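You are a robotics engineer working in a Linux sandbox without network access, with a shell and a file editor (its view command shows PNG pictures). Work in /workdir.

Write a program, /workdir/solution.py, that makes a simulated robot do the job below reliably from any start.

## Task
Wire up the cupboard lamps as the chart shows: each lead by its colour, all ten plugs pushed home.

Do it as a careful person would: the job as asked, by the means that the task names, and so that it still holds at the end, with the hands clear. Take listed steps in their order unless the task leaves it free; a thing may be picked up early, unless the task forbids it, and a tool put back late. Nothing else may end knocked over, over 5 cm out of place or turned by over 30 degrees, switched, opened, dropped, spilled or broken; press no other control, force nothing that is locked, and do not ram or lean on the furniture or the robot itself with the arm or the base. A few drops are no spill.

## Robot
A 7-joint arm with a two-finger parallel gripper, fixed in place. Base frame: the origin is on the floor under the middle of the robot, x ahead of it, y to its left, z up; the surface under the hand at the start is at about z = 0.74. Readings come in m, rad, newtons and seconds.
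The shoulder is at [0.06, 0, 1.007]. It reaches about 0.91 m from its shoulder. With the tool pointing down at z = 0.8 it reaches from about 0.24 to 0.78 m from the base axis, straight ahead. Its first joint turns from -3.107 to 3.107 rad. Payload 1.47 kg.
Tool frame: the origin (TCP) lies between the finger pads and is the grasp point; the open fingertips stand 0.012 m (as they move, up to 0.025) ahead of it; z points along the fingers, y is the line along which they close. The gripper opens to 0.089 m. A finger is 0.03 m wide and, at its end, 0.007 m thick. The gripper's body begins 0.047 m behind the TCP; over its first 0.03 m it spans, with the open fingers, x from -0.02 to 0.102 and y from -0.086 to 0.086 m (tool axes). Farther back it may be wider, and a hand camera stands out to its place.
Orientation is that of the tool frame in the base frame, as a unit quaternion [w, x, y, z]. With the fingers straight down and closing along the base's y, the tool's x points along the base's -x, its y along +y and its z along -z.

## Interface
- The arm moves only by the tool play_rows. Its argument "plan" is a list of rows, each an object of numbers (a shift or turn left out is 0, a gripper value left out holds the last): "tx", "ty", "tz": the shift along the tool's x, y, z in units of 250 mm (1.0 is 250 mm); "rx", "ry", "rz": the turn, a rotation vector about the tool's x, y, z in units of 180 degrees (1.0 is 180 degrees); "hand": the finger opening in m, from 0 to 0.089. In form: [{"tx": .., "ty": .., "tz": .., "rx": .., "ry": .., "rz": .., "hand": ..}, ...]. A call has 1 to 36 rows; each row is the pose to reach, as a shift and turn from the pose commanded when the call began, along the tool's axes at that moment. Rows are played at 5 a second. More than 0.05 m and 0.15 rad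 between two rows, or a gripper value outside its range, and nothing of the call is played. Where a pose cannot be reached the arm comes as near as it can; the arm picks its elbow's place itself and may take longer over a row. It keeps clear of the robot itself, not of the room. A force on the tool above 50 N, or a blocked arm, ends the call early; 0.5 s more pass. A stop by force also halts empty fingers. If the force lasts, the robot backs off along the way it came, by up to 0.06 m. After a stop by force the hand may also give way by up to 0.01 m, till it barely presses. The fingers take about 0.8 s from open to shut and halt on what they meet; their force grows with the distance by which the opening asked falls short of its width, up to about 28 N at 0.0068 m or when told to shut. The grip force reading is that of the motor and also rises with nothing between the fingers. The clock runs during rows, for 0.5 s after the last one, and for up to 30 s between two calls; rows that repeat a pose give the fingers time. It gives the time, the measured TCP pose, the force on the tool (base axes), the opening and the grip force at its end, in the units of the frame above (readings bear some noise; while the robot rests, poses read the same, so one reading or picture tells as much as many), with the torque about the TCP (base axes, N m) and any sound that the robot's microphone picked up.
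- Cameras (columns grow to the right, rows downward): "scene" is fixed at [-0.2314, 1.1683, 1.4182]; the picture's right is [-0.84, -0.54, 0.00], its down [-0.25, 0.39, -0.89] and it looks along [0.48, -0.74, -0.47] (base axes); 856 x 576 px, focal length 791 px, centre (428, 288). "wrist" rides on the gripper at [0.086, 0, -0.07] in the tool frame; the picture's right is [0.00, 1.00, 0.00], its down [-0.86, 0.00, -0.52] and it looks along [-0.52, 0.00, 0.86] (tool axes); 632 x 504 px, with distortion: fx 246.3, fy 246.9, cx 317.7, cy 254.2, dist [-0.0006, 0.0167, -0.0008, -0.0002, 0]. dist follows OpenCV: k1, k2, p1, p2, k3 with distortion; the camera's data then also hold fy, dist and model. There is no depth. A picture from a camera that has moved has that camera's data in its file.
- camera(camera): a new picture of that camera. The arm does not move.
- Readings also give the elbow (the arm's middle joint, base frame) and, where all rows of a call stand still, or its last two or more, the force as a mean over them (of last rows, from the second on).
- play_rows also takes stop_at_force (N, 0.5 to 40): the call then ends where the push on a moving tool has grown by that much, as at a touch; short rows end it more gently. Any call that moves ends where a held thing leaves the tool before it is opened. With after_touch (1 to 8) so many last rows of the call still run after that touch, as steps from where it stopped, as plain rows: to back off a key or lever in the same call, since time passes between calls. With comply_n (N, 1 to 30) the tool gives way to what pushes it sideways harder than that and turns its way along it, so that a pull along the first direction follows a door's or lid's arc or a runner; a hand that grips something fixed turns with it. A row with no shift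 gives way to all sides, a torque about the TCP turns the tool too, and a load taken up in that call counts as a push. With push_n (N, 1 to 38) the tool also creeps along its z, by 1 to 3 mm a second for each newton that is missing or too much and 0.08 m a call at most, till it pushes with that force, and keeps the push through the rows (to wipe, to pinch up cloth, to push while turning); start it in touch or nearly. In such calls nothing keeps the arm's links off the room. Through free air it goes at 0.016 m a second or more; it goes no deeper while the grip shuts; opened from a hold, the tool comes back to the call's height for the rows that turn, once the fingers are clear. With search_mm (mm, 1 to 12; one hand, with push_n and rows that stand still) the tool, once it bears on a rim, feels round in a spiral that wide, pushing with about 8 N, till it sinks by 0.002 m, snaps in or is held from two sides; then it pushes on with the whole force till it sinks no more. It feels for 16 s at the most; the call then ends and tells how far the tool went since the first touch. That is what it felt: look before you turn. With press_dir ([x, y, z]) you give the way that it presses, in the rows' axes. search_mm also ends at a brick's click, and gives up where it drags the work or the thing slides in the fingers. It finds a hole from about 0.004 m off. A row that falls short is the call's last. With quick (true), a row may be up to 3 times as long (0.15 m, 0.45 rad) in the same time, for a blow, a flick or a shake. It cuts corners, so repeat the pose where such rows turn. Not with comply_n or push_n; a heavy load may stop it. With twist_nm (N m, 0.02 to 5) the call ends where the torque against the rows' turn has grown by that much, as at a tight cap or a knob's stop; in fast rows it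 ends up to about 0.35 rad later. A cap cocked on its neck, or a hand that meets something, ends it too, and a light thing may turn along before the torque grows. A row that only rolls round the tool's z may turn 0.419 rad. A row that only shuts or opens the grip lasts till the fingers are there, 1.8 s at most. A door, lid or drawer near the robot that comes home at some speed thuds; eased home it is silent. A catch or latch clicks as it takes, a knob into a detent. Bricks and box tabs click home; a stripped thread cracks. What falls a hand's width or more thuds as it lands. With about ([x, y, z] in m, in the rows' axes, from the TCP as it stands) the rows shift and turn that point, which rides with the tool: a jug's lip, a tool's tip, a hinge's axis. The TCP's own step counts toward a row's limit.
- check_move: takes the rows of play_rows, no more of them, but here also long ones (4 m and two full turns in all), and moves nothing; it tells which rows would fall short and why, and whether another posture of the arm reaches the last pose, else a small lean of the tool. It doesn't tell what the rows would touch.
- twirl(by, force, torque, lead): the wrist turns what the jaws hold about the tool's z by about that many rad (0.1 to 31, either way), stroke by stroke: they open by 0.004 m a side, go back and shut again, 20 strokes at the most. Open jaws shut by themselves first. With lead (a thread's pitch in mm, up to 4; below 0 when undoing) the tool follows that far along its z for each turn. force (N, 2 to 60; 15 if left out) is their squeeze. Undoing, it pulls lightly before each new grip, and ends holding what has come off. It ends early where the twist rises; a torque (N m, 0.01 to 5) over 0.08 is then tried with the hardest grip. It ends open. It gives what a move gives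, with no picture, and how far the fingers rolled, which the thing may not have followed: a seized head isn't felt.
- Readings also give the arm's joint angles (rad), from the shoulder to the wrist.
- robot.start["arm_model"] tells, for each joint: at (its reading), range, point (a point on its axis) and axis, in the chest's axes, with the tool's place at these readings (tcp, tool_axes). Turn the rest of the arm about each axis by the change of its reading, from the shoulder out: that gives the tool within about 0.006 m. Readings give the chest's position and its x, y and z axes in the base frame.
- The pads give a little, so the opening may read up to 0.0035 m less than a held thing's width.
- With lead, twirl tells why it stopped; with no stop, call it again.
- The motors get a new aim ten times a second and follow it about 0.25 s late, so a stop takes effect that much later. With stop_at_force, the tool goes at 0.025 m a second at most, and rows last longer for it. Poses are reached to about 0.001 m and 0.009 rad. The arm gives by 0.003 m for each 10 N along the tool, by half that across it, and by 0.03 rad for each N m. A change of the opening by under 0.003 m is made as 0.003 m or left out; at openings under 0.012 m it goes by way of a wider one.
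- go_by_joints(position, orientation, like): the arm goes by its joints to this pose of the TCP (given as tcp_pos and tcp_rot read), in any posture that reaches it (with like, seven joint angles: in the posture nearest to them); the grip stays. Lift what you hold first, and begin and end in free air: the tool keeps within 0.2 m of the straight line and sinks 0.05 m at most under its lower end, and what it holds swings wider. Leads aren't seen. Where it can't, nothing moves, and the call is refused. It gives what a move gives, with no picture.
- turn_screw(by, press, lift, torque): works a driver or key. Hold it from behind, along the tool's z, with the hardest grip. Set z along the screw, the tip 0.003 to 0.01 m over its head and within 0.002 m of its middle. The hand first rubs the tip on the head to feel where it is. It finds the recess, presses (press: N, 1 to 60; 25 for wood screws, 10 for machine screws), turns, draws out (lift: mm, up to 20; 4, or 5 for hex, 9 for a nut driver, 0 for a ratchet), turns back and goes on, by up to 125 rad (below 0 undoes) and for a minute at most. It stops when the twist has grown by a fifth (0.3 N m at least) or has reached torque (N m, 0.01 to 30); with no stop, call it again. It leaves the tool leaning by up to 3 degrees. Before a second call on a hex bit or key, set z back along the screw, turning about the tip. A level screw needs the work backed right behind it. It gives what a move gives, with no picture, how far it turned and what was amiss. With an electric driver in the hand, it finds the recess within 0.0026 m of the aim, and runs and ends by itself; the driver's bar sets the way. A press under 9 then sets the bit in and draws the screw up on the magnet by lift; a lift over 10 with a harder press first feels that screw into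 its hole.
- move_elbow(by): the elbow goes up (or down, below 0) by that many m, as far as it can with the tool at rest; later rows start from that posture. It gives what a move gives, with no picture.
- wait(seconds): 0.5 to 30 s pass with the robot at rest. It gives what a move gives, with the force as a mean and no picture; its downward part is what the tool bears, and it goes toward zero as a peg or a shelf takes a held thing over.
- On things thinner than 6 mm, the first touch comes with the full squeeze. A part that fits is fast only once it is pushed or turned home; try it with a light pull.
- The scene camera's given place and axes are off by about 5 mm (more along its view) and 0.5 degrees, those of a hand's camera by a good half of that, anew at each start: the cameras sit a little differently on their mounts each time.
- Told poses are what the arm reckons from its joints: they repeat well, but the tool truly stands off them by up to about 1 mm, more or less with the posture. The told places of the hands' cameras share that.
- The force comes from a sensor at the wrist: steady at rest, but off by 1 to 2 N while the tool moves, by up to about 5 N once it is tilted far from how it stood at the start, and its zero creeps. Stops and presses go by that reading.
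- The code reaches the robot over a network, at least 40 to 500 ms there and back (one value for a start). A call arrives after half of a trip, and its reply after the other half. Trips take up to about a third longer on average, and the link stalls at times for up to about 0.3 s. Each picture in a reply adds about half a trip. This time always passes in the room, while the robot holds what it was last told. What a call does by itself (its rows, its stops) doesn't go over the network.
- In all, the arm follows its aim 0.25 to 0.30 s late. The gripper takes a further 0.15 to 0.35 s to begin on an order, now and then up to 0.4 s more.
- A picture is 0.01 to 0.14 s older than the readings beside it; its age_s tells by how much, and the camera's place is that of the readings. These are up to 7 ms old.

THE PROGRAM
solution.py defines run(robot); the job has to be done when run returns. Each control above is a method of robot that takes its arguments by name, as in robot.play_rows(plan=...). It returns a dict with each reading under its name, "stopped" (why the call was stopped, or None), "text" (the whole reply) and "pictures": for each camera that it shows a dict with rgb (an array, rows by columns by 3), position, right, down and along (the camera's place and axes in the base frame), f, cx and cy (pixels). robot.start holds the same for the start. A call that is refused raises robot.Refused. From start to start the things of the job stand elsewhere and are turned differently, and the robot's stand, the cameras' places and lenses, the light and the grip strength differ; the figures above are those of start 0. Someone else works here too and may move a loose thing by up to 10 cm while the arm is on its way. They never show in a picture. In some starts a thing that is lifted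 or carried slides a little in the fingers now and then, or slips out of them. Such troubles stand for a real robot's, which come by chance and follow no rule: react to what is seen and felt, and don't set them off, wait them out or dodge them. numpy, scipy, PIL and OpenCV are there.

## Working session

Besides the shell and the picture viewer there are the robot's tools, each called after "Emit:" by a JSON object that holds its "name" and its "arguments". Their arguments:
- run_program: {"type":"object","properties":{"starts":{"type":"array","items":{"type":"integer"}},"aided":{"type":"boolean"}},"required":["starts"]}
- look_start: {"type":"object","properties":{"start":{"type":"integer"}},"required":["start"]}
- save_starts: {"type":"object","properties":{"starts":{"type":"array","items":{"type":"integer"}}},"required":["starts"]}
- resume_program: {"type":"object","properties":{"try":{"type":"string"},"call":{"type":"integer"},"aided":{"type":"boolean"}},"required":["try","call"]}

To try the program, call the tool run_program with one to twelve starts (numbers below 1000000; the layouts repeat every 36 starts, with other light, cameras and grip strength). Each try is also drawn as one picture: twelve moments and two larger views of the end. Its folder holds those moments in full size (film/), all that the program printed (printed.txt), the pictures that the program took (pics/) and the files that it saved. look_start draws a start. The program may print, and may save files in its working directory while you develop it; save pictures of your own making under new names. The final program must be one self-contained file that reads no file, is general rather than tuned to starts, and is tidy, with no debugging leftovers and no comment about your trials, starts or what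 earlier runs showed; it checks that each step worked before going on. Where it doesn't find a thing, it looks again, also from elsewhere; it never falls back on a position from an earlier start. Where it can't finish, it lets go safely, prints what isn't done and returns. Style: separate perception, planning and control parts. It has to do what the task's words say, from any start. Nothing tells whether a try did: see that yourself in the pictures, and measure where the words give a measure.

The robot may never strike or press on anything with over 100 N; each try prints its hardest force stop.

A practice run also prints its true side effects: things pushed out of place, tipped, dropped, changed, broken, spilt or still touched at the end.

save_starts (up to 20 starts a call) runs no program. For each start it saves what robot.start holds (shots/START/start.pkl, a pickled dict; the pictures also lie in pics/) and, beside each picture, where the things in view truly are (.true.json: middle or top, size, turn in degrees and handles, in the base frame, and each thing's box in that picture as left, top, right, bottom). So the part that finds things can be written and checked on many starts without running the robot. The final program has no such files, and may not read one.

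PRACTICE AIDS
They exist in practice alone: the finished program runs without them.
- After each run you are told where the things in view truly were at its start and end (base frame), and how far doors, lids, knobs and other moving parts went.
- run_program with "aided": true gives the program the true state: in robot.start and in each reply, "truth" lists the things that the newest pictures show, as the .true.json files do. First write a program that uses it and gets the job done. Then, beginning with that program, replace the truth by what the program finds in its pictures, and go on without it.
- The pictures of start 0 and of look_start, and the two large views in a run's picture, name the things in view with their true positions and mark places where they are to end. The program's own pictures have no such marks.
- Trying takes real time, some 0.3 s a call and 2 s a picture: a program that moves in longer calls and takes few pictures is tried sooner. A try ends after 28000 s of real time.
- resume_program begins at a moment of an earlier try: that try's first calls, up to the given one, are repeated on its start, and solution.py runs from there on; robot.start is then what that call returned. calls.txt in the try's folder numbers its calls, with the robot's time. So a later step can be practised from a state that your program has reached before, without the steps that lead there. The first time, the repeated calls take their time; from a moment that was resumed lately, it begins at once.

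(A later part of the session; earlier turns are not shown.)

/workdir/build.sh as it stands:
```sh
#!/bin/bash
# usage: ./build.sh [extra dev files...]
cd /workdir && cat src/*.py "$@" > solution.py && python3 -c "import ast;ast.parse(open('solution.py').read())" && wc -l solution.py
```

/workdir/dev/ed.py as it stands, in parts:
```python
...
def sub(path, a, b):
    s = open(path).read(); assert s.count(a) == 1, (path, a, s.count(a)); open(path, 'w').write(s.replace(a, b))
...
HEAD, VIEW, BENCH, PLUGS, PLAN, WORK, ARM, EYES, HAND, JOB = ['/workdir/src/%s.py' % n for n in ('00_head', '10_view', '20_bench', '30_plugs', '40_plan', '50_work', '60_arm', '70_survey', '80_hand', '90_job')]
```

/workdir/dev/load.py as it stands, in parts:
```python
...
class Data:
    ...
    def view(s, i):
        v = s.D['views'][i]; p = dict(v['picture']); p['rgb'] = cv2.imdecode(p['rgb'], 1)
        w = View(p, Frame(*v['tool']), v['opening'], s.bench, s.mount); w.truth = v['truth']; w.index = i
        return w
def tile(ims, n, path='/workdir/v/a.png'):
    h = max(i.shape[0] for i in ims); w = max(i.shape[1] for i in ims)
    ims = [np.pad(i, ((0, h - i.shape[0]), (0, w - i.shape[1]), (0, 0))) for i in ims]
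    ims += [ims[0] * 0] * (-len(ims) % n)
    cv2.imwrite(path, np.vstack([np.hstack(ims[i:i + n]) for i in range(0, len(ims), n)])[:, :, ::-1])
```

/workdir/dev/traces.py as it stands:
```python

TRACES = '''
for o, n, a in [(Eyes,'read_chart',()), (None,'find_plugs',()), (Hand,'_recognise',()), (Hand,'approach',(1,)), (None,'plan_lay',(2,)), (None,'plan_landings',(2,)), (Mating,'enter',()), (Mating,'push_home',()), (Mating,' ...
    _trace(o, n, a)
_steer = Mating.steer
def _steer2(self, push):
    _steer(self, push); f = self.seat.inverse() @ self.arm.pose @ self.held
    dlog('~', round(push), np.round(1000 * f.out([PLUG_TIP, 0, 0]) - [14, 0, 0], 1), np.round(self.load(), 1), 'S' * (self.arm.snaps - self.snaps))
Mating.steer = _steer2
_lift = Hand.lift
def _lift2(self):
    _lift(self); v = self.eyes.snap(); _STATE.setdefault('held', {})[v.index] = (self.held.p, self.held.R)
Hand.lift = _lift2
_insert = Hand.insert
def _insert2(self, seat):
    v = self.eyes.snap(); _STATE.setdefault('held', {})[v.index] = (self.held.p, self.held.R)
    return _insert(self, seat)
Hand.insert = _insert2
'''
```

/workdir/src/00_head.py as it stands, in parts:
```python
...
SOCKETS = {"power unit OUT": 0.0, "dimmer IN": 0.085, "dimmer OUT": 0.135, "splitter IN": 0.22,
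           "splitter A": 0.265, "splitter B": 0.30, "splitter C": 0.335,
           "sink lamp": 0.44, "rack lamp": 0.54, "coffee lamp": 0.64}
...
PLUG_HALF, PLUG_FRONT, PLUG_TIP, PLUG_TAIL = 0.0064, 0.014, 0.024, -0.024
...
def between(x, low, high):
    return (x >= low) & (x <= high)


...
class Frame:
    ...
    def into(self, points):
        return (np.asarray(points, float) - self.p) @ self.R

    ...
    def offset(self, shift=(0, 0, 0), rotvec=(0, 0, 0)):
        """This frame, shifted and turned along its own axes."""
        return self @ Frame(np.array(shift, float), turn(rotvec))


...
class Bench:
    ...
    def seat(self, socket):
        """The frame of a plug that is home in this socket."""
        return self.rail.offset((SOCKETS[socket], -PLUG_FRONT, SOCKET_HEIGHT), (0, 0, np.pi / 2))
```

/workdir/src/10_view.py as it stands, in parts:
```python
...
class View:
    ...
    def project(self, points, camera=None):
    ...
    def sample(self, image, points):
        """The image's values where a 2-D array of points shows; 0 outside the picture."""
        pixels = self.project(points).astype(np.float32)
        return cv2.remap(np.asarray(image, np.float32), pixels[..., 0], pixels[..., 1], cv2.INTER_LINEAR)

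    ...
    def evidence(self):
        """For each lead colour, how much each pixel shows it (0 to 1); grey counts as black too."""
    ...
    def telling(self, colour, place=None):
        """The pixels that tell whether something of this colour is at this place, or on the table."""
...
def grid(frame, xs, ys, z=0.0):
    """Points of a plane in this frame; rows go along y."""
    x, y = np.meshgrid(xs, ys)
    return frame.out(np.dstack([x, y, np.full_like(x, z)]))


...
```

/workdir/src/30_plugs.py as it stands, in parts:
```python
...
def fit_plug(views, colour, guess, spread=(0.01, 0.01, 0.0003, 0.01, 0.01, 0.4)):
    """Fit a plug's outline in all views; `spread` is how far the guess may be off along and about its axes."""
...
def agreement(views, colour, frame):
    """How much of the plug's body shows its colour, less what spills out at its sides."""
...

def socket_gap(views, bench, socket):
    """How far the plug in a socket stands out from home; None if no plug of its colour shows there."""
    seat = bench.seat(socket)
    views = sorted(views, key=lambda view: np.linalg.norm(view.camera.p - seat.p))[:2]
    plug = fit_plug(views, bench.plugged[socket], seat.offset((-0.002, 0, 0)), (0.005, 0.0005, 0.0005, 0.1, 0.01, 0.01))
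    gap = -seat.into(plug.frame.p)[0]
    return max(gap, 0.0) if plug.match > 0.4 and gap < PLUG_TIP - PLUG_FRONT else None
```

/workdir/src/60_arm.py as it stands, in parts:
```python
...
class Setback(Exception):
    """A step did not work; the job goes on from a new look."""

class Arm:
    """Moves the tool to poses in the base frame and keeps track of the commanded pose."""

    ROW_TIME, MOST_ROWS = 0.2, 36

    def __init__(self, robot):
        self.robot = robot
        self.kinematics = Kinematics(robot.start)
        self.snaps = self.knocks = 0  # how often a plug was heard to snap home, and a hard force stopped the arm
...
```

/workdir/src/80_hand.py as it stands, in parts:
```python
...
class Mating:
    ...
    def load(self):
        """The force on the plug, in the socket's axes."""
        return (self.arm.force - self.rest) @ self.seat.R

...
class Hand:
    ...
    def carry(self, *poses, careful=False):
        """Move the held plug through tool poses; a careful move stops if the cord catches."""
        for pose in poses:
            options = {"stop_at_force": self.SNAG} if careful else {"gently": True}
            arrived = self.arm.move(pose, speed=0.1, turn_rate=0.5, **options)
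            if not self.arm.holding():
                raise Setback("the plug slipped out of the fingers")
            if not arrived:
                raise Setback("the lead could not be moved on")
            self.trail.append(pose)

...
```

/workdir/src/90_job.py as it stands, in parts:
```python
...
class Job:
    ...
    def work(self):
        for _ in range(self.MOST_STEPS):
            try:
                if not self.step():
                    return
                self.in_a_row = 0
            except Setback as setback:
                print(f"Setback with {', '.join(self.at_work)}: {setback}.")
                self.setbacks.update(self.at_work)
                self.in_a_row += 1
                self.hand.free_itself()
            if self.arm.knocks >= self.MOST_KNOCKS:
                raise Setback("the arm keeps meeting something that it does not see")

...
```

View /workdir/runs/035_start239/film.png

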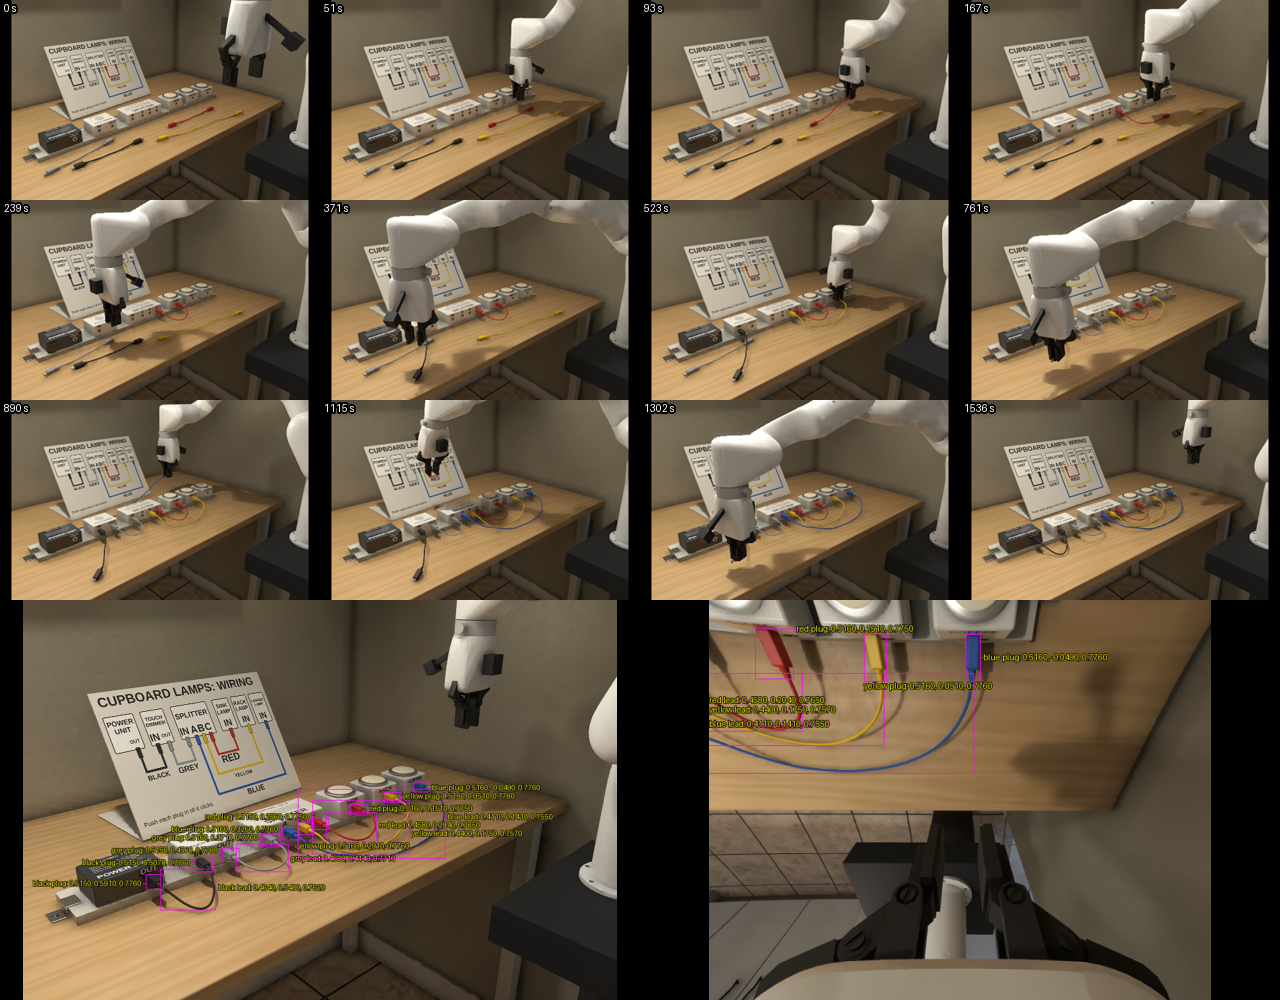

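```bash
cd /workdir && python3 dev/lg.py 035_start239 160 195 | cut -c1-230; cat dev/load.py
```

```text
~ 18 [9.7,-.4,-1.4] [-11.4,-.2,.5] S
~ 18 [9.7,-.3,-1.5] [-13.5,-1.4,1.5] S
~ 18 [9.7,-.3,-1.4] [-15.5,-2.1,1.1] S
~ 18 [9.8,-.3,-1.4] [-16.1,-1.3,.7] S
> push_home  -> True
  #164 play 5  t 301.3 [.5086,.5063,.7952] ypr [-.1,-.1,-.1] F [-1.2,-.8,-1] w .0128 q [.7,.9,.3,1.2,-.2,1.1,1] 
> insert F([.5154,.5066,.776] ypr[0,0,0]) -> home
  #165 play 1  t 302.9 [.5087,.5064,.7953] ypr [-.1,-.2,-.1] F [.1,-.1,0] w .022 q [.7,.9,.3,1.2,-.2,1.1,1] 
  #166 play 5  t 304.8 [.5082,.5065,.8508] ypr [-.1,-.2,-.1] F [.2,0,.1] w .022 q [.7,.9,.3,1.1,-.2,1.2,1] 
> step  -> True
  #167 play 10  t 307.8 [.4534,.5971,.9408] ypr [56.8,-14.4,-.1] F [0,-.3,-.1] w .022 q [.7,.8,.5,1.2,-.4,1,.2] 
  #168 view 34
  #169 go_b 0  t 310.4 [.4029,.4207,.96] ypr [0,.1,.1] F [.1,-.3,0] w .022 q [.9,.2,0,1.7,0,1.1,.9] 
  #170 view 35
  #171 go_b 0  t 313.0 [.403,.1915,.9599] ypr [.2,.1,0] F [.3,0,-.1] w .022 q [.5,-.2,0,2.3,0,1.1,.5] 
  #172 view 36
  #173 go_b 0  t 315.7 [.4032,-.0388,.9595] ypr [.2,.1,0] F [.2,-.1,-.2] w .022 q [-.1,-.4,-0,2.5,-0,1.1,-.1] 
  #174 view 37
  #175 go_b 0  t 320.6 [.4351,.5059,.865] ypr [0,-14.4,-.1] F [.1,-.4,-.1] w .022 q [1,.5,0,1.6,-.3,.8,1.2] 
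  #176 play 3  t 322.9 [.4344,.5062,.8468] ypr [0,-14.4,-.1] F [.3,-.2,-.1] w .022 q [1,.6,0,1.7,-.3,.8,1.2] 
  #177 view 38
  #178 play 4  t 325.5 [.4191,.5466,.8565] ypr [0,-14.4,-.1] F [.2,-.2,0] w .022 q [1,.6,0,1.5,-.3,.9,1.2] 
  #179 view 39
> inspect_socket dimmer IN -> None
> check_sockets  -> {'splitter C': 0,'sink lamp': np.float64(.00041979885659906553),'dimmer IN': None}
> plan_landings yellow -> [L(splitter B F([.4271,-.0393,.7464] ypr[-99,0,0]) c.18),L(splitter B F([.4099,-.0362,.7464] ypr[-102,0,0]) c.24),L(splitter B F([.4445,-.0416,.7464] ypr[-96,0,0]) c.25),L(rack lamp F([.3594,.3643,.7464] 
> plan_landings black -> [L(dimmer IN F([.3762,.634,.7464] ypr[129,0,0]) c.15),L(dimmer IN F([.3696,.6284,.7464] ypr[132,0,0]) c.15),L(dimmer IN F([.383,.6392,.7464] ypr[126,0,0]) c.16),L(dimmer IN F([.3634,.6225,.7464] ypr[135,0,
> plan_landings grey -> [L(splitter IN F([.3762,.499,.7464] ypr[129,0,0]) c.23),L(splitter IN F([.3697,.4934,.7464] ypr[132,0,0]) c.23),L(splitter IN F([.3634,.4875,.7464] ypr[135,0,0]) c.24),L(splitter IN F([.383,.5042,.7464] ypr
> plan_lay black -> R(dimmer IN [F([.3628,.6055,.8705] ypr[124,0,-180]),F([.3937,.6014,1.063] ypr[65,-29,180])] [F([.3714,.675,1.063] ypr[65,-29,180]),F([.3714,.675,.9694] ypr[65,-29,180]),F([.4934,.5066,.8356] ypr[0,0,180])])
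  #180 play 2  t 329.7 [.4198,.5469,.8651] ypr [0,-14.4,-.1] F [.4,-.1,.1] w .022 q [1,.6,0,1.5,-.3,.9,1.2] 
  #181 go_b 0  t 333.6 [.4081,.5397,.8656] ypr [124.2,.1,-.2] F [.3,0,-.2] w .022 q [1,.7,-0,1.4,-0,1.1,-1.2] 
  #182 play 3  t 335.2 [.4076,.5392,.8461] ypr [124.1,.2,-.1] F [.3,-.3,.1] w .022 q [1,.7,0,1.4,-0,1,-1.2] 
  #183 view 40
> _recognise  -> black F([.3594,.6107,.7459] ypr[125,0,0]) m.93
  #184 play 5  t 338.0 [.3624,.6065,.8209] ypr [124.6,.1,-.1] F [.4,-.1,0] w .022 q [1.1,.9,0,1.1,-0,1.1,-1.1] 
  #185 view 41
> _recognise  -> black F([.3592,.6109,.7454] ypr[125,-0,-0]) m.91
> approach black F([.3594,.6105,.7459] ypr[124,0,0]) m.90 -> G(F([.3626,.606,.7649] ypr[125,0,180]) c.0)
  #186 play 3  t 340.5 [.3627,.6059,.7901] ypr [124.6,.1,-.1] F [.2,-.3,.1] w .022 q [1.1,.9,0,1.2,-0,1,-1.1] 
  #187 play 10 {5} t 343.6 [.3625,.6063,.7657] ypr [124.6,.1,-.1] F [.3,.1,.3] w .022 q [1.1,1,-0,1.2,0,1,-1.1] ["stopped in row 10: force (line)"]
  #188 play 1  t 345.3 [.3624,.6062,.7657] ypr [124.6,.1,-.1] F [.1,-.2,.2] w .0132 q [1.1,1,-0,1.2,0,1,-1.1] 
  #189 play 4 {12.0} t 348.7 [.3625,.606,.8208] ypr [124.6,.1,-.1] F [.3,0,-.2] w .0128 q [1.1,.9,0,1.1,-0,1.1,-1.1] 
  #190 view 42
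> plan_lay black -> R(dimmer IN [F([.3626,.606,.8707] ypr[125,0,180]),F([.3937,.6018,1.0638] ypr[65,-29,-180])] [F([.3713,.6749,1.0638] ypr[65,-29,-180]),F([.3713,.6749,.9702] ypr[65,-29,-180]),F([.4937,.5066,.8363] ypr[0,0,180])]
  #191 play 4 {12.0} t 352.6 [.3654,.6041,.869] ypr [124.5,.3,-0] F [3.8,-2.8,-2.7] w .0128 q [1.1,.8,0,1.1,-0,1.2,-1.1] 
  #192 play 13 {12.0} t 355.6 [.3829,.5944,.9005] ypr [111.1,-5.1,0] F [5.2,-3.4,-4.6] w .0132 q [1,.8,0,1.2,.1,1.2,-.9] ["stopped in row 4: force (line)"]
! step  SETBACK the lead could not be moved on
  #193 play 4 {12.0} t 358.1 [.3704,.5991,.8729] ypr [126.1,1.4,.8] F [.2,-.1,-.1] w .0132 q [1.1,.9,0,1,-0,1.3,-1.1] 
  #194 play 4 {12.0} t 361.4 [.3632,.6058,.8199] ypr [124.5,.2,-.5] F [.1,-.1,0] w .0128 q [1.1,.9,0,1.2,-0,1.1,-1] 
  #195 play 2 {12.0} t 362.7 [.3632,.6058,.8201] ypr [124.5,.2,-.5] F [.1,0,0] w .0128 q [1.1,.9,0,1.2,-0,1.1,-1] 
import glob, pickle
exec(''.join(open(f).read() for f in sorted(glob.glob('/workdir/src/*.py'))))
np.set_printoptions(precision=4, suppress=True, linewidth=170)
class Data:
    def __init__(s, d):
        D = pickle.load(open(d + '/data.pkl', 'rb')); s.D = D; s.extra = D['extra']; s.mount = D['mount']
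        s.bench = Bench(); s.bench.rail = D['rail'] and Frame(*D['rail']); s.bench.chart = D['chart'] and Frame(*D['chart']); s.bench.top = ((-0.304, D['top'][0][1]), (0.896, 0.35))
    def view(s, i):
        v = s.D['views'][i]; p = dict(v['picture']); p['rgb'] = cv2.imdecode(p['rgb'], 1)
        w = View(p, Frame(*v['tool']), v['opening'], s.bench, s.mount); w.truth = v['truth']; w.index = i
        return w
def tile(ims, n, path='/workdir/v/a.png'):
    h = max(i.shape[0] for i in ims); w = max(i.shape[1] for i in ims)
    ims = [np.pad(i, ((0, h - i.shape[0]), (0, w - i.shape[1]), (0, 0))) for i in ims]
    ims += [ims[0] * 0] * (-len(ims) % n)
    cv2.imwrite(path, np.vstack([np.hstack(ims[i:i + n]) for i in range(0, len(ims), n)])[:, :, ::-1])
```

```bash
cd /workdir && cat > dev/t1.py <<'E'
exec(open('dev/load.py').read())
D=Data('runs/035_start239'); b=D.bench
b.plugged={'splitter C':'red','sink lamp':'red','dimmer IN':'black'}
ims=[]
for i in (34,35,38,39):
    v=D.view(i); seat=b.seat('dimmer IN')
    c=v.project(seat.p).astype(int)
    plug = fit_plug([v], 'black', seat.offset((-0.002, 0, 0)), (0.005, 0.0005, 0.0005, 0.1, 0.01, 0.01))
    print(i, plug.match, seat.into(plug.frame.p))
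    def crop(a):
        a=np.pad(a,((60,60),(60,60),(0,0))); return cv2.resize(np.ascontiguousarray(a[c[1]+20:c[1]+100,c[0]+20:c[0]+100]),None,fx=4,fy=4,interpolation=cv2.INTER_NEAREST)
    g=lambda a:np.dstack([np.clip(a*255,0,255).astype(np.uint8)]*3)
    ims+= [crop(v.rgb), crop(g(v.evidence['black'])), crop(g(v.telling('black',seat.p)*1.0)), crop(g(v.darkness))]
tile(ims,4)
E
python3 dev/t1.py
```

```text
34 0.40403223037719727 [-0.0123  0.003  -0.0015]
35 0.5145732164382935 [-0.0042 -0.0011 -0.0003]
38 0.662590503692627 [-0.011  -0.0016  0.0009]
39 0.6980727910995483 [-0.0145  0.0005  0.0005]
```

View /workdir/v/a.png

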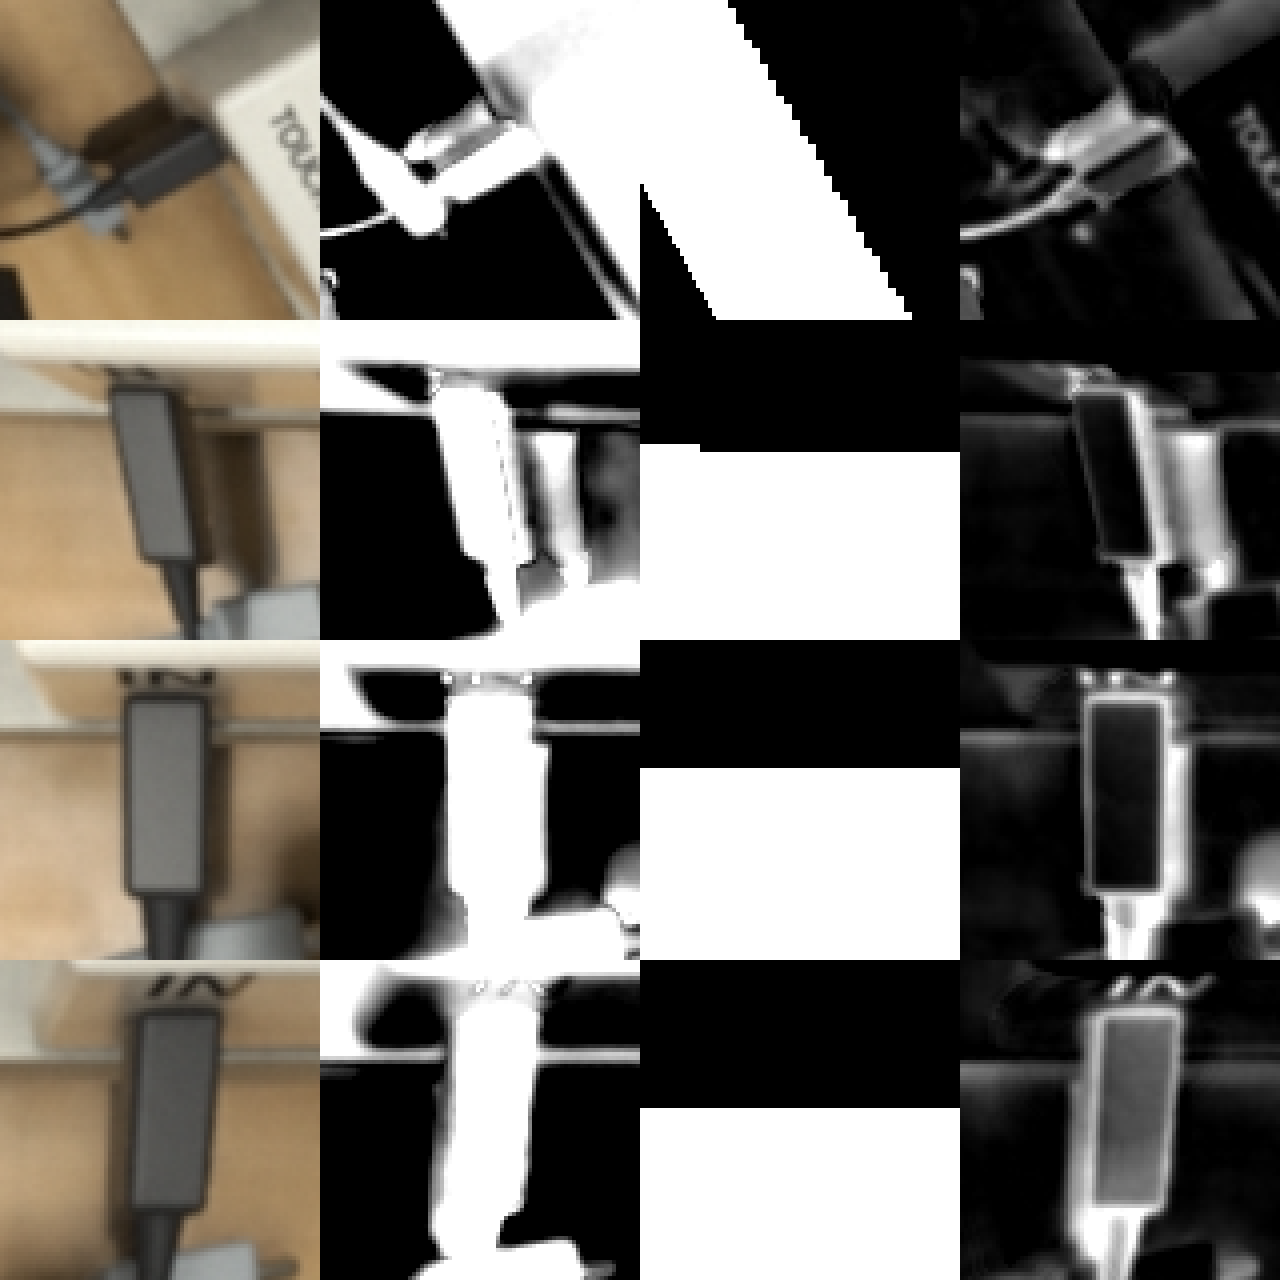

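```bash
cd /workdir && grep -n "heard" runs/035_start239/log.txt | grep -v snap | cut -c1-330; cat > dev/sg.py <<'E'
exec(open('dev/load.py').read())
import re,sys
WIRE={"power unit OUT":'black',"dimmer IN":'black',"dimmer OUT":'grey',"splitter IN":'grey',"splitter A":'blue',"splitter B":'yellow',"splitter C":'red',"sink lamp":'red',"rack lamp":'yellow',"coffee lamp":'blue'}
def checks(run):
    """(view indices of a front map, sockets that are home then)"""
    D=Data(run); home=[]; recent=[]; out=[]
    for l in open(run+'/log.txt'):
        m=re.match(r'  #\d+ view (\d+)',l)
        if m: recent.append(int(m.group(1)))
        if l.startswith(('> step','! step','> read_chart')): recent=[]
        m=re.match(r'> insert F\((\[[^\]]*\]).*-> home',l)
        if m:
            p=np.array(eval(m.group(1))); home.append(min(SOCKETS,key=lambda s:np.linalg.norm(D.bench.seat(s).p-p)))
        if 'pop' in l and 'heard' in l: home=[h for h in home if h!='dimmer IN']
        if l.startswith('> check_sockets'): out.append((recent[:4],list(home)))
    return D,out
E
cat > dev/t2.py <<'E'
exec(open('dev/sg.py').read())
def edge_gap(view, seat):
    step = 0.00025
    xs = np.arange(-0.028, 0.018, step)
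    top = view.sample(np.log(view.rgb + 12.0), grid(seat, xs, np.linspace(-0.0055, 0.0055, 12), PLUG_HALF))
    edges = np.linalg.norm(np.gradient(top, axis=1), axis=2).mean(axis=0)
    gaps = np.arange(-0.002, 0.0101, step)
    front, rear = (np.interp(end - gaps, xs, edges) for end in (PLUG_FRONT, -PLUG_FRONT))
    return gaps[np.argmax(np.sqrt(front) + np.sqrt(rear))]
res={}
for run in sys.argv[1:]:
    D,out=checks(run); b=D.bench
    for idx,home in out:
        views=[D.view(i) for i in idx]; b.plugged={s:WIRE[s] for s in home}
        for s in home:
            seat=b.seat(s); vs=sorted(views,key=lambda v:np.linalg.norm(v.camera.p-seat.p))
            g=[edge_gap(v,seat) for v in vs[:2]]; g5=edge_gap(vs[0],seat.offset((0.005,0,0)))
            a=agreement(vs[:2],WIRE[s],seat)
            res.setdefault(s,[]).append((g[0],g[1],g5,a))
            if abs(g[0])>0.002 or a<0.45: print(run,s,vs[0].index,np.round(1000*np.array(g),1),round(a,2))
for s,r in res.items():
    r=np.array(r); print(s,len(r),'min',r.min(0)*[1e3,1e3,1e3,1],'max',r.max(0)*[1e3,1e3,1e3,1])
E
time python3 dev/t2.py runs/034_* runs/035_*
```

```text
1027:  #677 play 6 {'stop_at_force': 12.0} t 1315.7 [0.3618, 0.5985, 0.87] ypr [105.9, 0.6, -0.0] F [-0.3, -1.4, -0.5] w 0.0132 q [1.1, 0.8, 0.0, 1.1, -0.0, 1.2, -0.7] ['heard: pop']
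runs/035_start239 dimmer IN 114 [2.3 1.7] 0.71
runs/035_start239 dimmer IN 126 [2.3 2.8] 0.67
runs/035_start239 dimmer IN 141 [3.5 3. ] 0.6
dimmer IN 114 min [-2.     -2.      2.5     0.4607] max [3.5    3.     8.5    0.7773]
power unit OUT 94 min [-2.     -2.      2.75    0.7623] max [1.     0.5    6.     0.8604]
splitter IN 96 min [-2.     -2.      2.      0.7183] max [1.25   1.75   5.25   0.9372]
dimmer OUT 86 min [-2.     -2.      1.75    0.7575] max [1.25   0.75   6.25   0.9273]
splitter C 90 min [-2.     -2.      2.25    0.8299] max [0.5    1.     5.5    0.9619]
sink lamp 84 min [-2.     -2.      2.25    0.8466] max [0.5    1.     5.5    0.9481]
splitter B 55 min [-2.     -1.75    2.5     0.7842] max [0.5    1.     5.5    0.9464]
rack lamp 47 min [-2.     -2.      2.25    0.8495] max [1.     0.25   6.     0.9318]
splitter A 29 min [-2.     -2.      2.25    0.8576] max [0.5    1.     5.5    0.9138]
coffee lamp 17 min [-1.75   -2.      2.5     0.8902] max [0.75   9.     5.75   0.9562]
real	0m33.642s
user	0m33.456s
sys	0m0.476s
```

```bash
cd /workdir && cat > dev/t3.py <<'E'
exec(open('dev/sg.py').read())
import matplotlib; 
E
grep -l inspect_socket runs/*/log.txt | head -40; grep -h -B2 "> inspect_socket" runs/*/log.txt | grep -E "view|inspect" | tail -40
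cat > dev/t2.py <<'E'
exec(open('dev/sg.py').read())
def prof(view, seat):
    step = 0.00025
    xs = np.arange(-0.028, 0.022, step)
    top = view.sample(np.log(view.rgb + 12.0), grid(seat, xs, np.linspace(-0.0055, 0.0055, 12), PLUG_HALF))
    edges = np.linalg.norm(np.gradient(top, axis=1), axis=2).mean(axis=0)
    gaps = np.arange(-0.004, 0.0101, step)
    front, rear = (np.interp(end - gaps, xs, edges) for end in (PLUG_FRONT, -PLUG_FRONT))
    return gaps[np.argmax(np.sqrt(front) + np.sqrt(rear))], gaps[np.argmax(front)], gaps[np.argmax(rear)]
for run in sys.argv[1:]:
    D,out=checks(run); b=D.bench
    idx,home=out[-1]
    views=[D.view(i) for i in idx]; b.plugged={s:WIRE[s] for s in home}
    r=[]
    for s in SOCKETS:
        seat=b.seat(s); vs=sorted(views,key=lambda v:np.linalg.norm(v.camera.p-seat.p))
        r.append(prof(vs[0],seat))
    print(run[-3:], np.round(b.rail.p[0],4)); print(np.round(1000*np.array(r).T,1))
E
python3 dev/t2.py runs/034_* runs/035_start23[4-6]
```

```text
runs/035_start239/log.txt
  #179 view 39
> inspect_socket dimmer IN -> None
218 0.4791
[[-1.7 -2.  -2.5 -2.7  0.3  0.   0.   0.3  0.3  0.3]
 [ 0.5 -2.2 -2.5 -2.7 -2.5 -2.5 -2.5 -2.2 -2.7  0.3]
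 [-2.2 -1.2 -1.  -1.5 -0.2  0.3 -1.2  0.3 -1.  -1.2]]
227 0.5791
[[-1.2  0.3 -0.2 -3.  -0.2  0.3  0.  -2.2 -0.5 -0.7]
 [ 1.   0.3 -2.5 -3.  -2.7  1.  -2.5 -2.7 -0.5 -0.5]
 [-0.2 -0.2 -1.2 -0.5 -0.2 -1.   0.  -1.5 -0.5 -0.7]]
230 0.5788
[[-1.2 -2.2 -2.2 -2.7 -0.2  0.  -2.  -2.   0.3  0. ]
 [ 1.3 -2.2 -2.7 -2.7 -2.5 -2.2 -2.2 -2.  -2.5 -2.2]
 [-1.5 -1.7 -1.2 -1.2 -1.5 -0.7 -1.  -1.2 -1.5  0. ]]
231 0.4792
[[-2.  -2.2 -2.2 -2.5 -0.2 -0.2  0.  -2.  -0.5 -0.5]
 [ 0.5 -2.2 -2.2 -2.7 -2.5 -2.2 -2.2 -2.5 -2.7 -2.7]
 [-2.  -1.5 -1.7 -1.5 -1.2 -1.  -1.2 -1.2 -1.2 -1.5]]
232 0.5297
[[-0.7 -1.7 -2.2 -2.5 -0.5 -0.2 -2.2 -2.2  0.  -0.2]
 [-0.7  0.3 -2.2 -2.5 -2.5 -2.5 -2.2 -2.5 -0.2 -0.2]
 [ 0.3 -1.5 -1.5 -1.  -0.5 -1.  -1.7 -2.   0.3 -0.2]]
233 0.5806
[[-0.7 -2.  -0.2 -2.2 -2.  -0.5 -1.  -2.  -1.   0.5]
 [-0.7 -2.2 -2.5 -2.7 -2.5 -2.7 -2.2 -2.  -2.5 -2.2]
 [-1.  -1.  -0.7 -0.7 -1.  -0.7 -0.2 -1.  -1.  -0.5]]
234 0.579
[[-1.   0.5  0.3 -2.2 -1.2  0.5  0.3  0.3  0.5  0.5]
 [ 0.3  0.5 -2.5 -2.2 -2.5 -2.2 -2.5 -2.5 -2.2 -2.2]
 [-1.5 -1.  -0.7 -0.2 -0.7 -0.5 -1.  -1.5 -0.2  0.3]]
235 0.4295
[[-1.5 -0.5 -3.2 -0.7 -0.7  0.3  0.3  0.3  1.   0.8]
 [-1.5 -0.5 -3.2 -3.  -0.7 -2.5 -2.5  0.3  0.8 -1.7]
 [-1.7 -2.  -1.5 -0.7 -1.7 -0.7 -1.  -1.   1.   0.8]]
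236 0.4298
[[-1.2 -2.2 -2.5 -3.  -2.7 -1.2 -2.5 -2.5 -2.7 -0.5]
 [ 1.3 -2.5 -2.7 -3.  -2.7 -3.  -2.7 -2.7 -3.5 -3.2]
 [-1.5 -1.2 -1.5  0.  -1.7 -1.2 -1.7 -2.  -2.5 -1. ]]
```

```bash
cd /workdir && cat > dev/t1.py <<'E'
exec(open('dev/sg.py').read())
D,out=checks('runs/035_start239'); b=D.bench
b.plugged={'dimmer IN':'black'}; seat=b.seat('dimmer IN')
ims=[]
for idx,home in out[3:]:
    vs=sorted([D.view(i) for i in idx],key=lambda v:np.linalg.norm(v.camera.p-seat.p)); v=vs[0]
    plug = fit_plug(vs[:2], 'black', seat.offset((-0.002, 0, 0)), (0.005, 0.0005, 0.0005, 0.1, 0.01, 0.01))
    print(v.index, D.D['views'][v.index]['call'], round(plug.match,2), seat.into(plug.frame.p)*1000, round(agreement(vs[:2],'black',seat),2))
    im=v.sample(v.rgb,grid(seat,np.arange(-0.04,0.03,0.00025),np.arange(-0.025,0.025,0.00025),PLUG_HALF)).astype(np.uint8).copy()
    for x in (-0.014,0.014): im[:40,int((x+0.04)/0.00025)]=(255,0,0); im[-40:,int((x+0.04)/0.00025)]=(255,0,0)
    cv2.putText(im,str(v.index),(5,20),0,0.6,(0,255,0),2); ims.append(im)
tile(ims,4)
E
python3 dev/t1.py
```

```text
35 170 0.45 [-11.1943   0.4941  -4.522 ] 0.46
43 201 0.56 [-10.2126   1.3822  -1.1384] 0.59
53 257 0.51 [-10.297    1.3037  -3.391 ] 0.48
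61 301 0.51 [-11.0674   1.305   -3.0644] 0.49
68 347 0.82 [ 0.2693  0.7357 -1.022 ] 0.75
76 391 0.83 [-0.1441  1.0605 -0.5383] 0.74
82 416 0.76 [-1.6201  0.5545  0.6245] 0.7
90 444 0.84 [-1.279  -1.153  -1.2096] 0.62
105 507 0.82 [-0.1969  1.6367 -0.6087] 0.68
114 567 0.82 [-0.4644  1.3803 -0.8664] 0.71
126 604 0.77 [-2.5613  0.7715  0.5732] 0.67
141 646 0.85 [-2.4592 -1.3774 -0.8659] 0.6
155 686 0.0 [-2. -0.  0.] 0.0
163 739 0.67 [ 1.6532 -0.8552 -2.8641] 0.68
171 795 0.79 [ 1.3923  0.7362 -1.8732] 0.74
```

View /workdir/v/a.png

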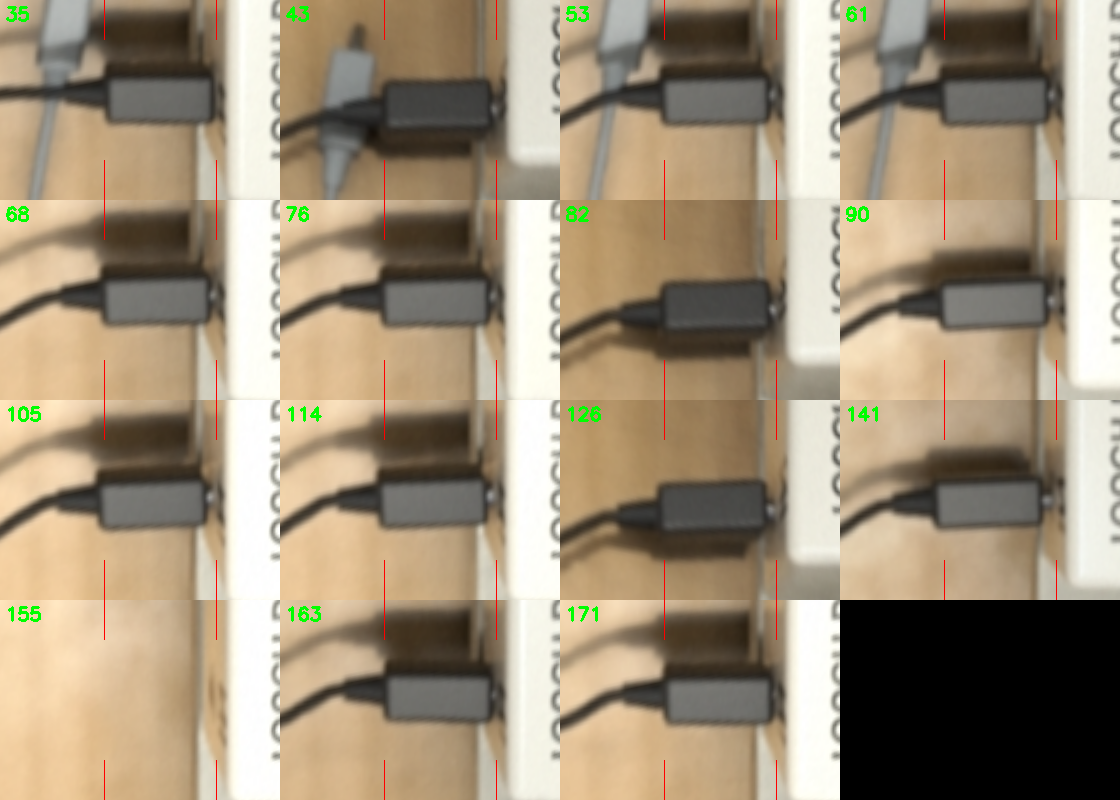

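```bash
cd /workdir && cat > dev/t2.py <<'E'
exec(open('dev/sg.py').read())
def even_gap(view, seat, half=0.0058, pad=0.0, power=2):
    step = 0.00025
    xs = np.arange(-0.028, 0.02, step)
    top = view.sample(np.log(view.rgb + 12.0), grid(seat, xs, np.linspace(-half, half, 12), PLUG_HALF))
    gaps = np.arange(-0.004, 0.0101, step)
    usual = np.median(top[:, between(xs, -0.012, 0.002)], axis=1, keepdims=True)
    off = np.minimum(np.linalg.norm(top - usual, axis=2), power).mean(axis=0)
    return gaps[np.argmin([off[np.abs(xs + g) < PLUG_FRONT + pad].mean() for g in gaps])]
res={}
variants=[(0.0058,0,2),(0.0058,0,0.4),(0.0058,0.0005,0.4),(0.0058,0.001,0.4),(0.005,0.0005,0.3)]
for run in sys.argv[1:]:
    D,out=checks(run); b=D.bench
    for idx,home in out[::2]:
        views=[D.view(i) for i in idx]; b.plugged={s:WIRE[s] for s in home}
        for s in home:
            seat=b.seat(s); vs=sorted(views,key=lambda v:np.linalg.norm(v.camera.p-seat.p))
            if run.endswith('239') and s=='dimmer IN': print(vs[0].index,[round(1000*even_gap(vs[0],seat,*v),1) for v in variants]); continue
            res.setdefault(s,[]).append([even_gap(vs[0],seat,*v) for v in variants])
for s,r in res.items():
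    r=1000*np.array(r); print('%15s'%s,len(r),'min',r.min(0),'med',np.median(r,0),'max',r.max(0))
for i in (38,39): print([round(1000*even_gap(D.view(i),b.seat('dimmer IN'),*v),1) for v in variants])
E
python3 dev/t2.py runs/034_* runs/035_*
```

```text
43 [np.float64(-1.0), np.float64(-1.0), np.float64(-1.5), np.float64(-1.2), np.float64(-1.7)]
61 [np.float64(0.0), np.float64(0.0), np.float64(-0.2), np.float64(-1.0), np.float64(-1.2)]
76 [np.float64(-0.2), np.float64(0.0), np.float64(0.0), np.float64(-1.2), np.float64(-1.5)]
90 [np.float64(0.0), np.float64(-0.2), np.float64(0.0), np.float64(-1.5), np.float64(-0.2)]
114 [np.float64(0.3), np.float64(0.0), np.float64(0.0), np.float64(-1.0), np.float64(-0.5)]
141 [np.float64(1.3), np.float64(1.3), np.float64(0.5), np.float64(0.0), np.float64(0.5)]
163 [np.float64(-1.0), np.float64(-1.0), np.float64(-2.0), np.float64(-1.5), np.float64(-2.0)]
      dimmer IN 51 min [-2.25 -2.5  -2.75 -2.25 -2.75] med [-1.5  -1.75 -2.   -1.5  -2.  ] max [-0.75  0.25 -1.5  -1.25 -1.5 ]
 power unit OUT 51 min [-2.25 -2.75 -2.75 -3.   -2.75] med [-1.5  -1.75 -2.25 -2.   -2.25] max [1.25 2.   2.25 2.5  2.25]
    splitter IN 48 min [-3.25 -3.25 -3.   -2.75 -3.  ] med [-2.5   -2.625 -2.5   -2.25  -2.5  ] max [1.25 1.5  2.   2.5  2.5 ]
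     dimmer OUT 48 min [0.5  1.   1.5  2.   1.75] med [1.25 1.5  2.   2.5  2.25] max [1.75 2.   2.75 3.25 2.75]
     splitter C 46 min [-2.   -1.25 -2.25 -2.   -2.  ] med [-0.25  1.75  2.25  2.75  2.25] max [2.   2.75 3.25 3.75 3.25]
      sink lamp 46 min [-1.5  -1.   -0.75 -0.75 -1.25] med [-0.625  1.5    2.     2.5    2.25 ] max [1.25 1.75 2.25 2.75 2.75]
     splitter B 28 min [-1.25 -1.25 -1.75 -2.   -1.75] med [0.75  0.625 1.25  1.875 1.5  ] max [1.5  1.75 2.25 2.75 2.25]
      rack lamp 28 min [-1.5   0.75  1.25  1.75 -2.  ] med [1.    1.75  2.125 2.75  2.125] max [1.75 2.5  3.   3.5  3.25]
     splitter A 14 min [-1.25 -0.5   0.75  1.5   1.25] med [-0.75   1.125  1.625  2.25   2.   ] max [1.5  2.   2.25 3.   2.5 ]
    coffee lamp 14 min [-1.5   0.5   1.25  1.75  1.5 ] med [1.    1.625 2.125 2.625 2.5  ] max [1.75 2.25 2.75 3.25 3.25]
[np.float64(-1.5), np.float64(1.8), np.float64(-2.7), np.float64(-2.5), np.float64(-2.7)]
[np.float64(-1.7), np.float64(-1.7), np.float64(-2.2), np.float64(-2.7), np.float64(-2.5)]
```

```bash
cd /workdir && cat dev/ed.py && cat > dev/e1.py <<'E'
exec(open('/workdir/dev/ed.py').read())
s=open(PLUGS).read(); i=s.index('def socket_gap(')
s=s[:i]+'''def gap_by_edges(view, seat):
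    """Roughly how far a plug stands out from its seat, by the two end edges of its top."""
    xs, gaps = np.arange(-0.028, 0.018, 0.00025), np.arange(-0.002, PLUG_TIP - PLUG_FRONT, 0.00025)
    top = view.sample(np.log(view.rgb + 12.0), grid(seat, xs, np.linspace(-0.0055, 0.0055, 12), PLUG_HALF))
    edges = np.sqrt(np.linalg.norm(np.gradient(top, axis=1), axis=2).mean(axis=0))
    return gaps[np.argmax(sum(np.interp(end - gaps, xs, edges) for end in (PLUG_FRONT, -PLUG_FRONT)))]


def socket_gap(views, bench, socket):
    """How far the plug in a socket stands out from home; None if no plug of its colour shows there.

    The outline tells it more finely than the edges, unless something on the table beneath leads it astray.
    """
    seat, colour = bench.seat(socket), bench.plugged[socket]
    views = sorted(views, key=lambda view: np.linalg.norm(view.camera.p - seat.p))[:2]
    rough = gap_by_edges(views[0], seat)
    plug = fit_plug(views, colour, seat.offset((-rough, 0, 0)), (0.005, 0.0005, 0.0005, 0.1, 0.01, 0.01))
    fine = -seat.into(plug.frame.p)[0]
    gap = max(fine if abs(fine - rough) < 0.003 else rough, 0.0)
    return gap if agreement(views, colour, seat.offset((-gap, 0, 0))) > 0.4 else None
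'''
open(PLUGS,'w').write(s)
sub(ARM,'''class Arm:''','''class Snag(Setback):
    """The cord of the held plug has pulled tight."""


class Arm:''')
sub(HAND,'raise Setback("the lead could not be moved on")','raise Snag("the lead could not be moved on")')
sub(JOB,'''                self.in_a_row += 1
''','''                self.in_a_row += 1
                if isinstance(setback, Snag):  # the pull may have eased the lead's other plug
                    self.home.difference_update(self.wiring[self.at_work[0]])
''')
E
python3 dev/e1.py && cat > dev/t2.py <<'E'
exec(open('dev/sg.py').read())
res={}; emp={}
for run in sys.argv[1:]:
    D,out=checks(run); b=D.bench
    for idx,home in out[::2]:
        views=[D.view(i) for i in idx]; b.plugged={s:WIRE[s] for s in home}
        for s in home:
            g=socket_gap(views,b,s)
            if g is None or g>0.002: print(run,s,idx,g)
            res.setdefault(s,[]).append(np.nan if g is None else g)
        for s in SOCKETS:
            if s not in home:
                b.plugged[s]=WIRE[s]; g=socket_gap(views,b,s); del b.plugged[s]
                if g is not None: print('EMPTY',run,s,idx,g)
for s,r in res.items():
    r=1000*np.array(r); print('%15s'%s,len(r),'med',np.median(r,0).round(1),'max',r.max(0).round(1))
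b.plugged={'dimmer IN':'black'}
for i in (38,39): print(socket_gap([D.view(i)],b,'dimmer IN'))
E
time python3 dev/t2.py runs/034_* runs/035_*
```

```text
import re
def sub(path, a, b):
    s = open(path).read(); assert s.count(a) == 1, (path, a, s.count(a)); open(path, 'w').write(s.replace(a, b))
def func(path, name, new, indent=''):
    s = open(path).read()
    m = re.search(r'^%sdef %s\(.*?(?=^%s(?:def |class |@)|^# ====|^(?:def|class) |\Z)' % (indent, name, indent), s, flags=re.S | re.M); assert m, name
    tail = '\n' * (len(m.group(0)) - len(m.group(0).rstrip('\n')))
    open(path, 'w').write(s[:m.start()] + (new.strip('\n') + tail if new else '') + s[m.end():])
HEAD, VIEW, BENCH, PLUGS, PLAN, WORK, ARM, EYES, HAND, JOB = ['/workdir/src/%s.py' % n for n in ('00_head', '10_view', '20_bench', '30_plugs', '40_plan', '50_work', '60_arm', '70_survey', '80_hand', '90_job')]
runs/035_start239 dimmer IN [140, 141, 142, 143] 0.002476364866403061
      dimmer IN 58 med 0.0 max 2.5
 power unit OUT 51 med 0.0 max 0.4
    splitter IN 48 med 0.5 max 1.6
     dimmer OUT 48 med 0.0 max 1.2
     splitter C 46 med 0.0 max 0.1
      sink lamp 46 med 0.1 max 1.1
     splitter B 28 med 0.0 max 0.3
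      rack lamp 28 med 0.0 max 0.3
     splitter A 14 med 0.2 max 0.6
    coffee lamp 14 med 0.0 max 0.0
0.0
0.0
real	1m32.715s
user	2m57.756s
sys	0m0.355s
```

```bash
cd /workdir && ./build.sh dev/traces.py dev/hook.py
```

```text
2121 solution.py
```

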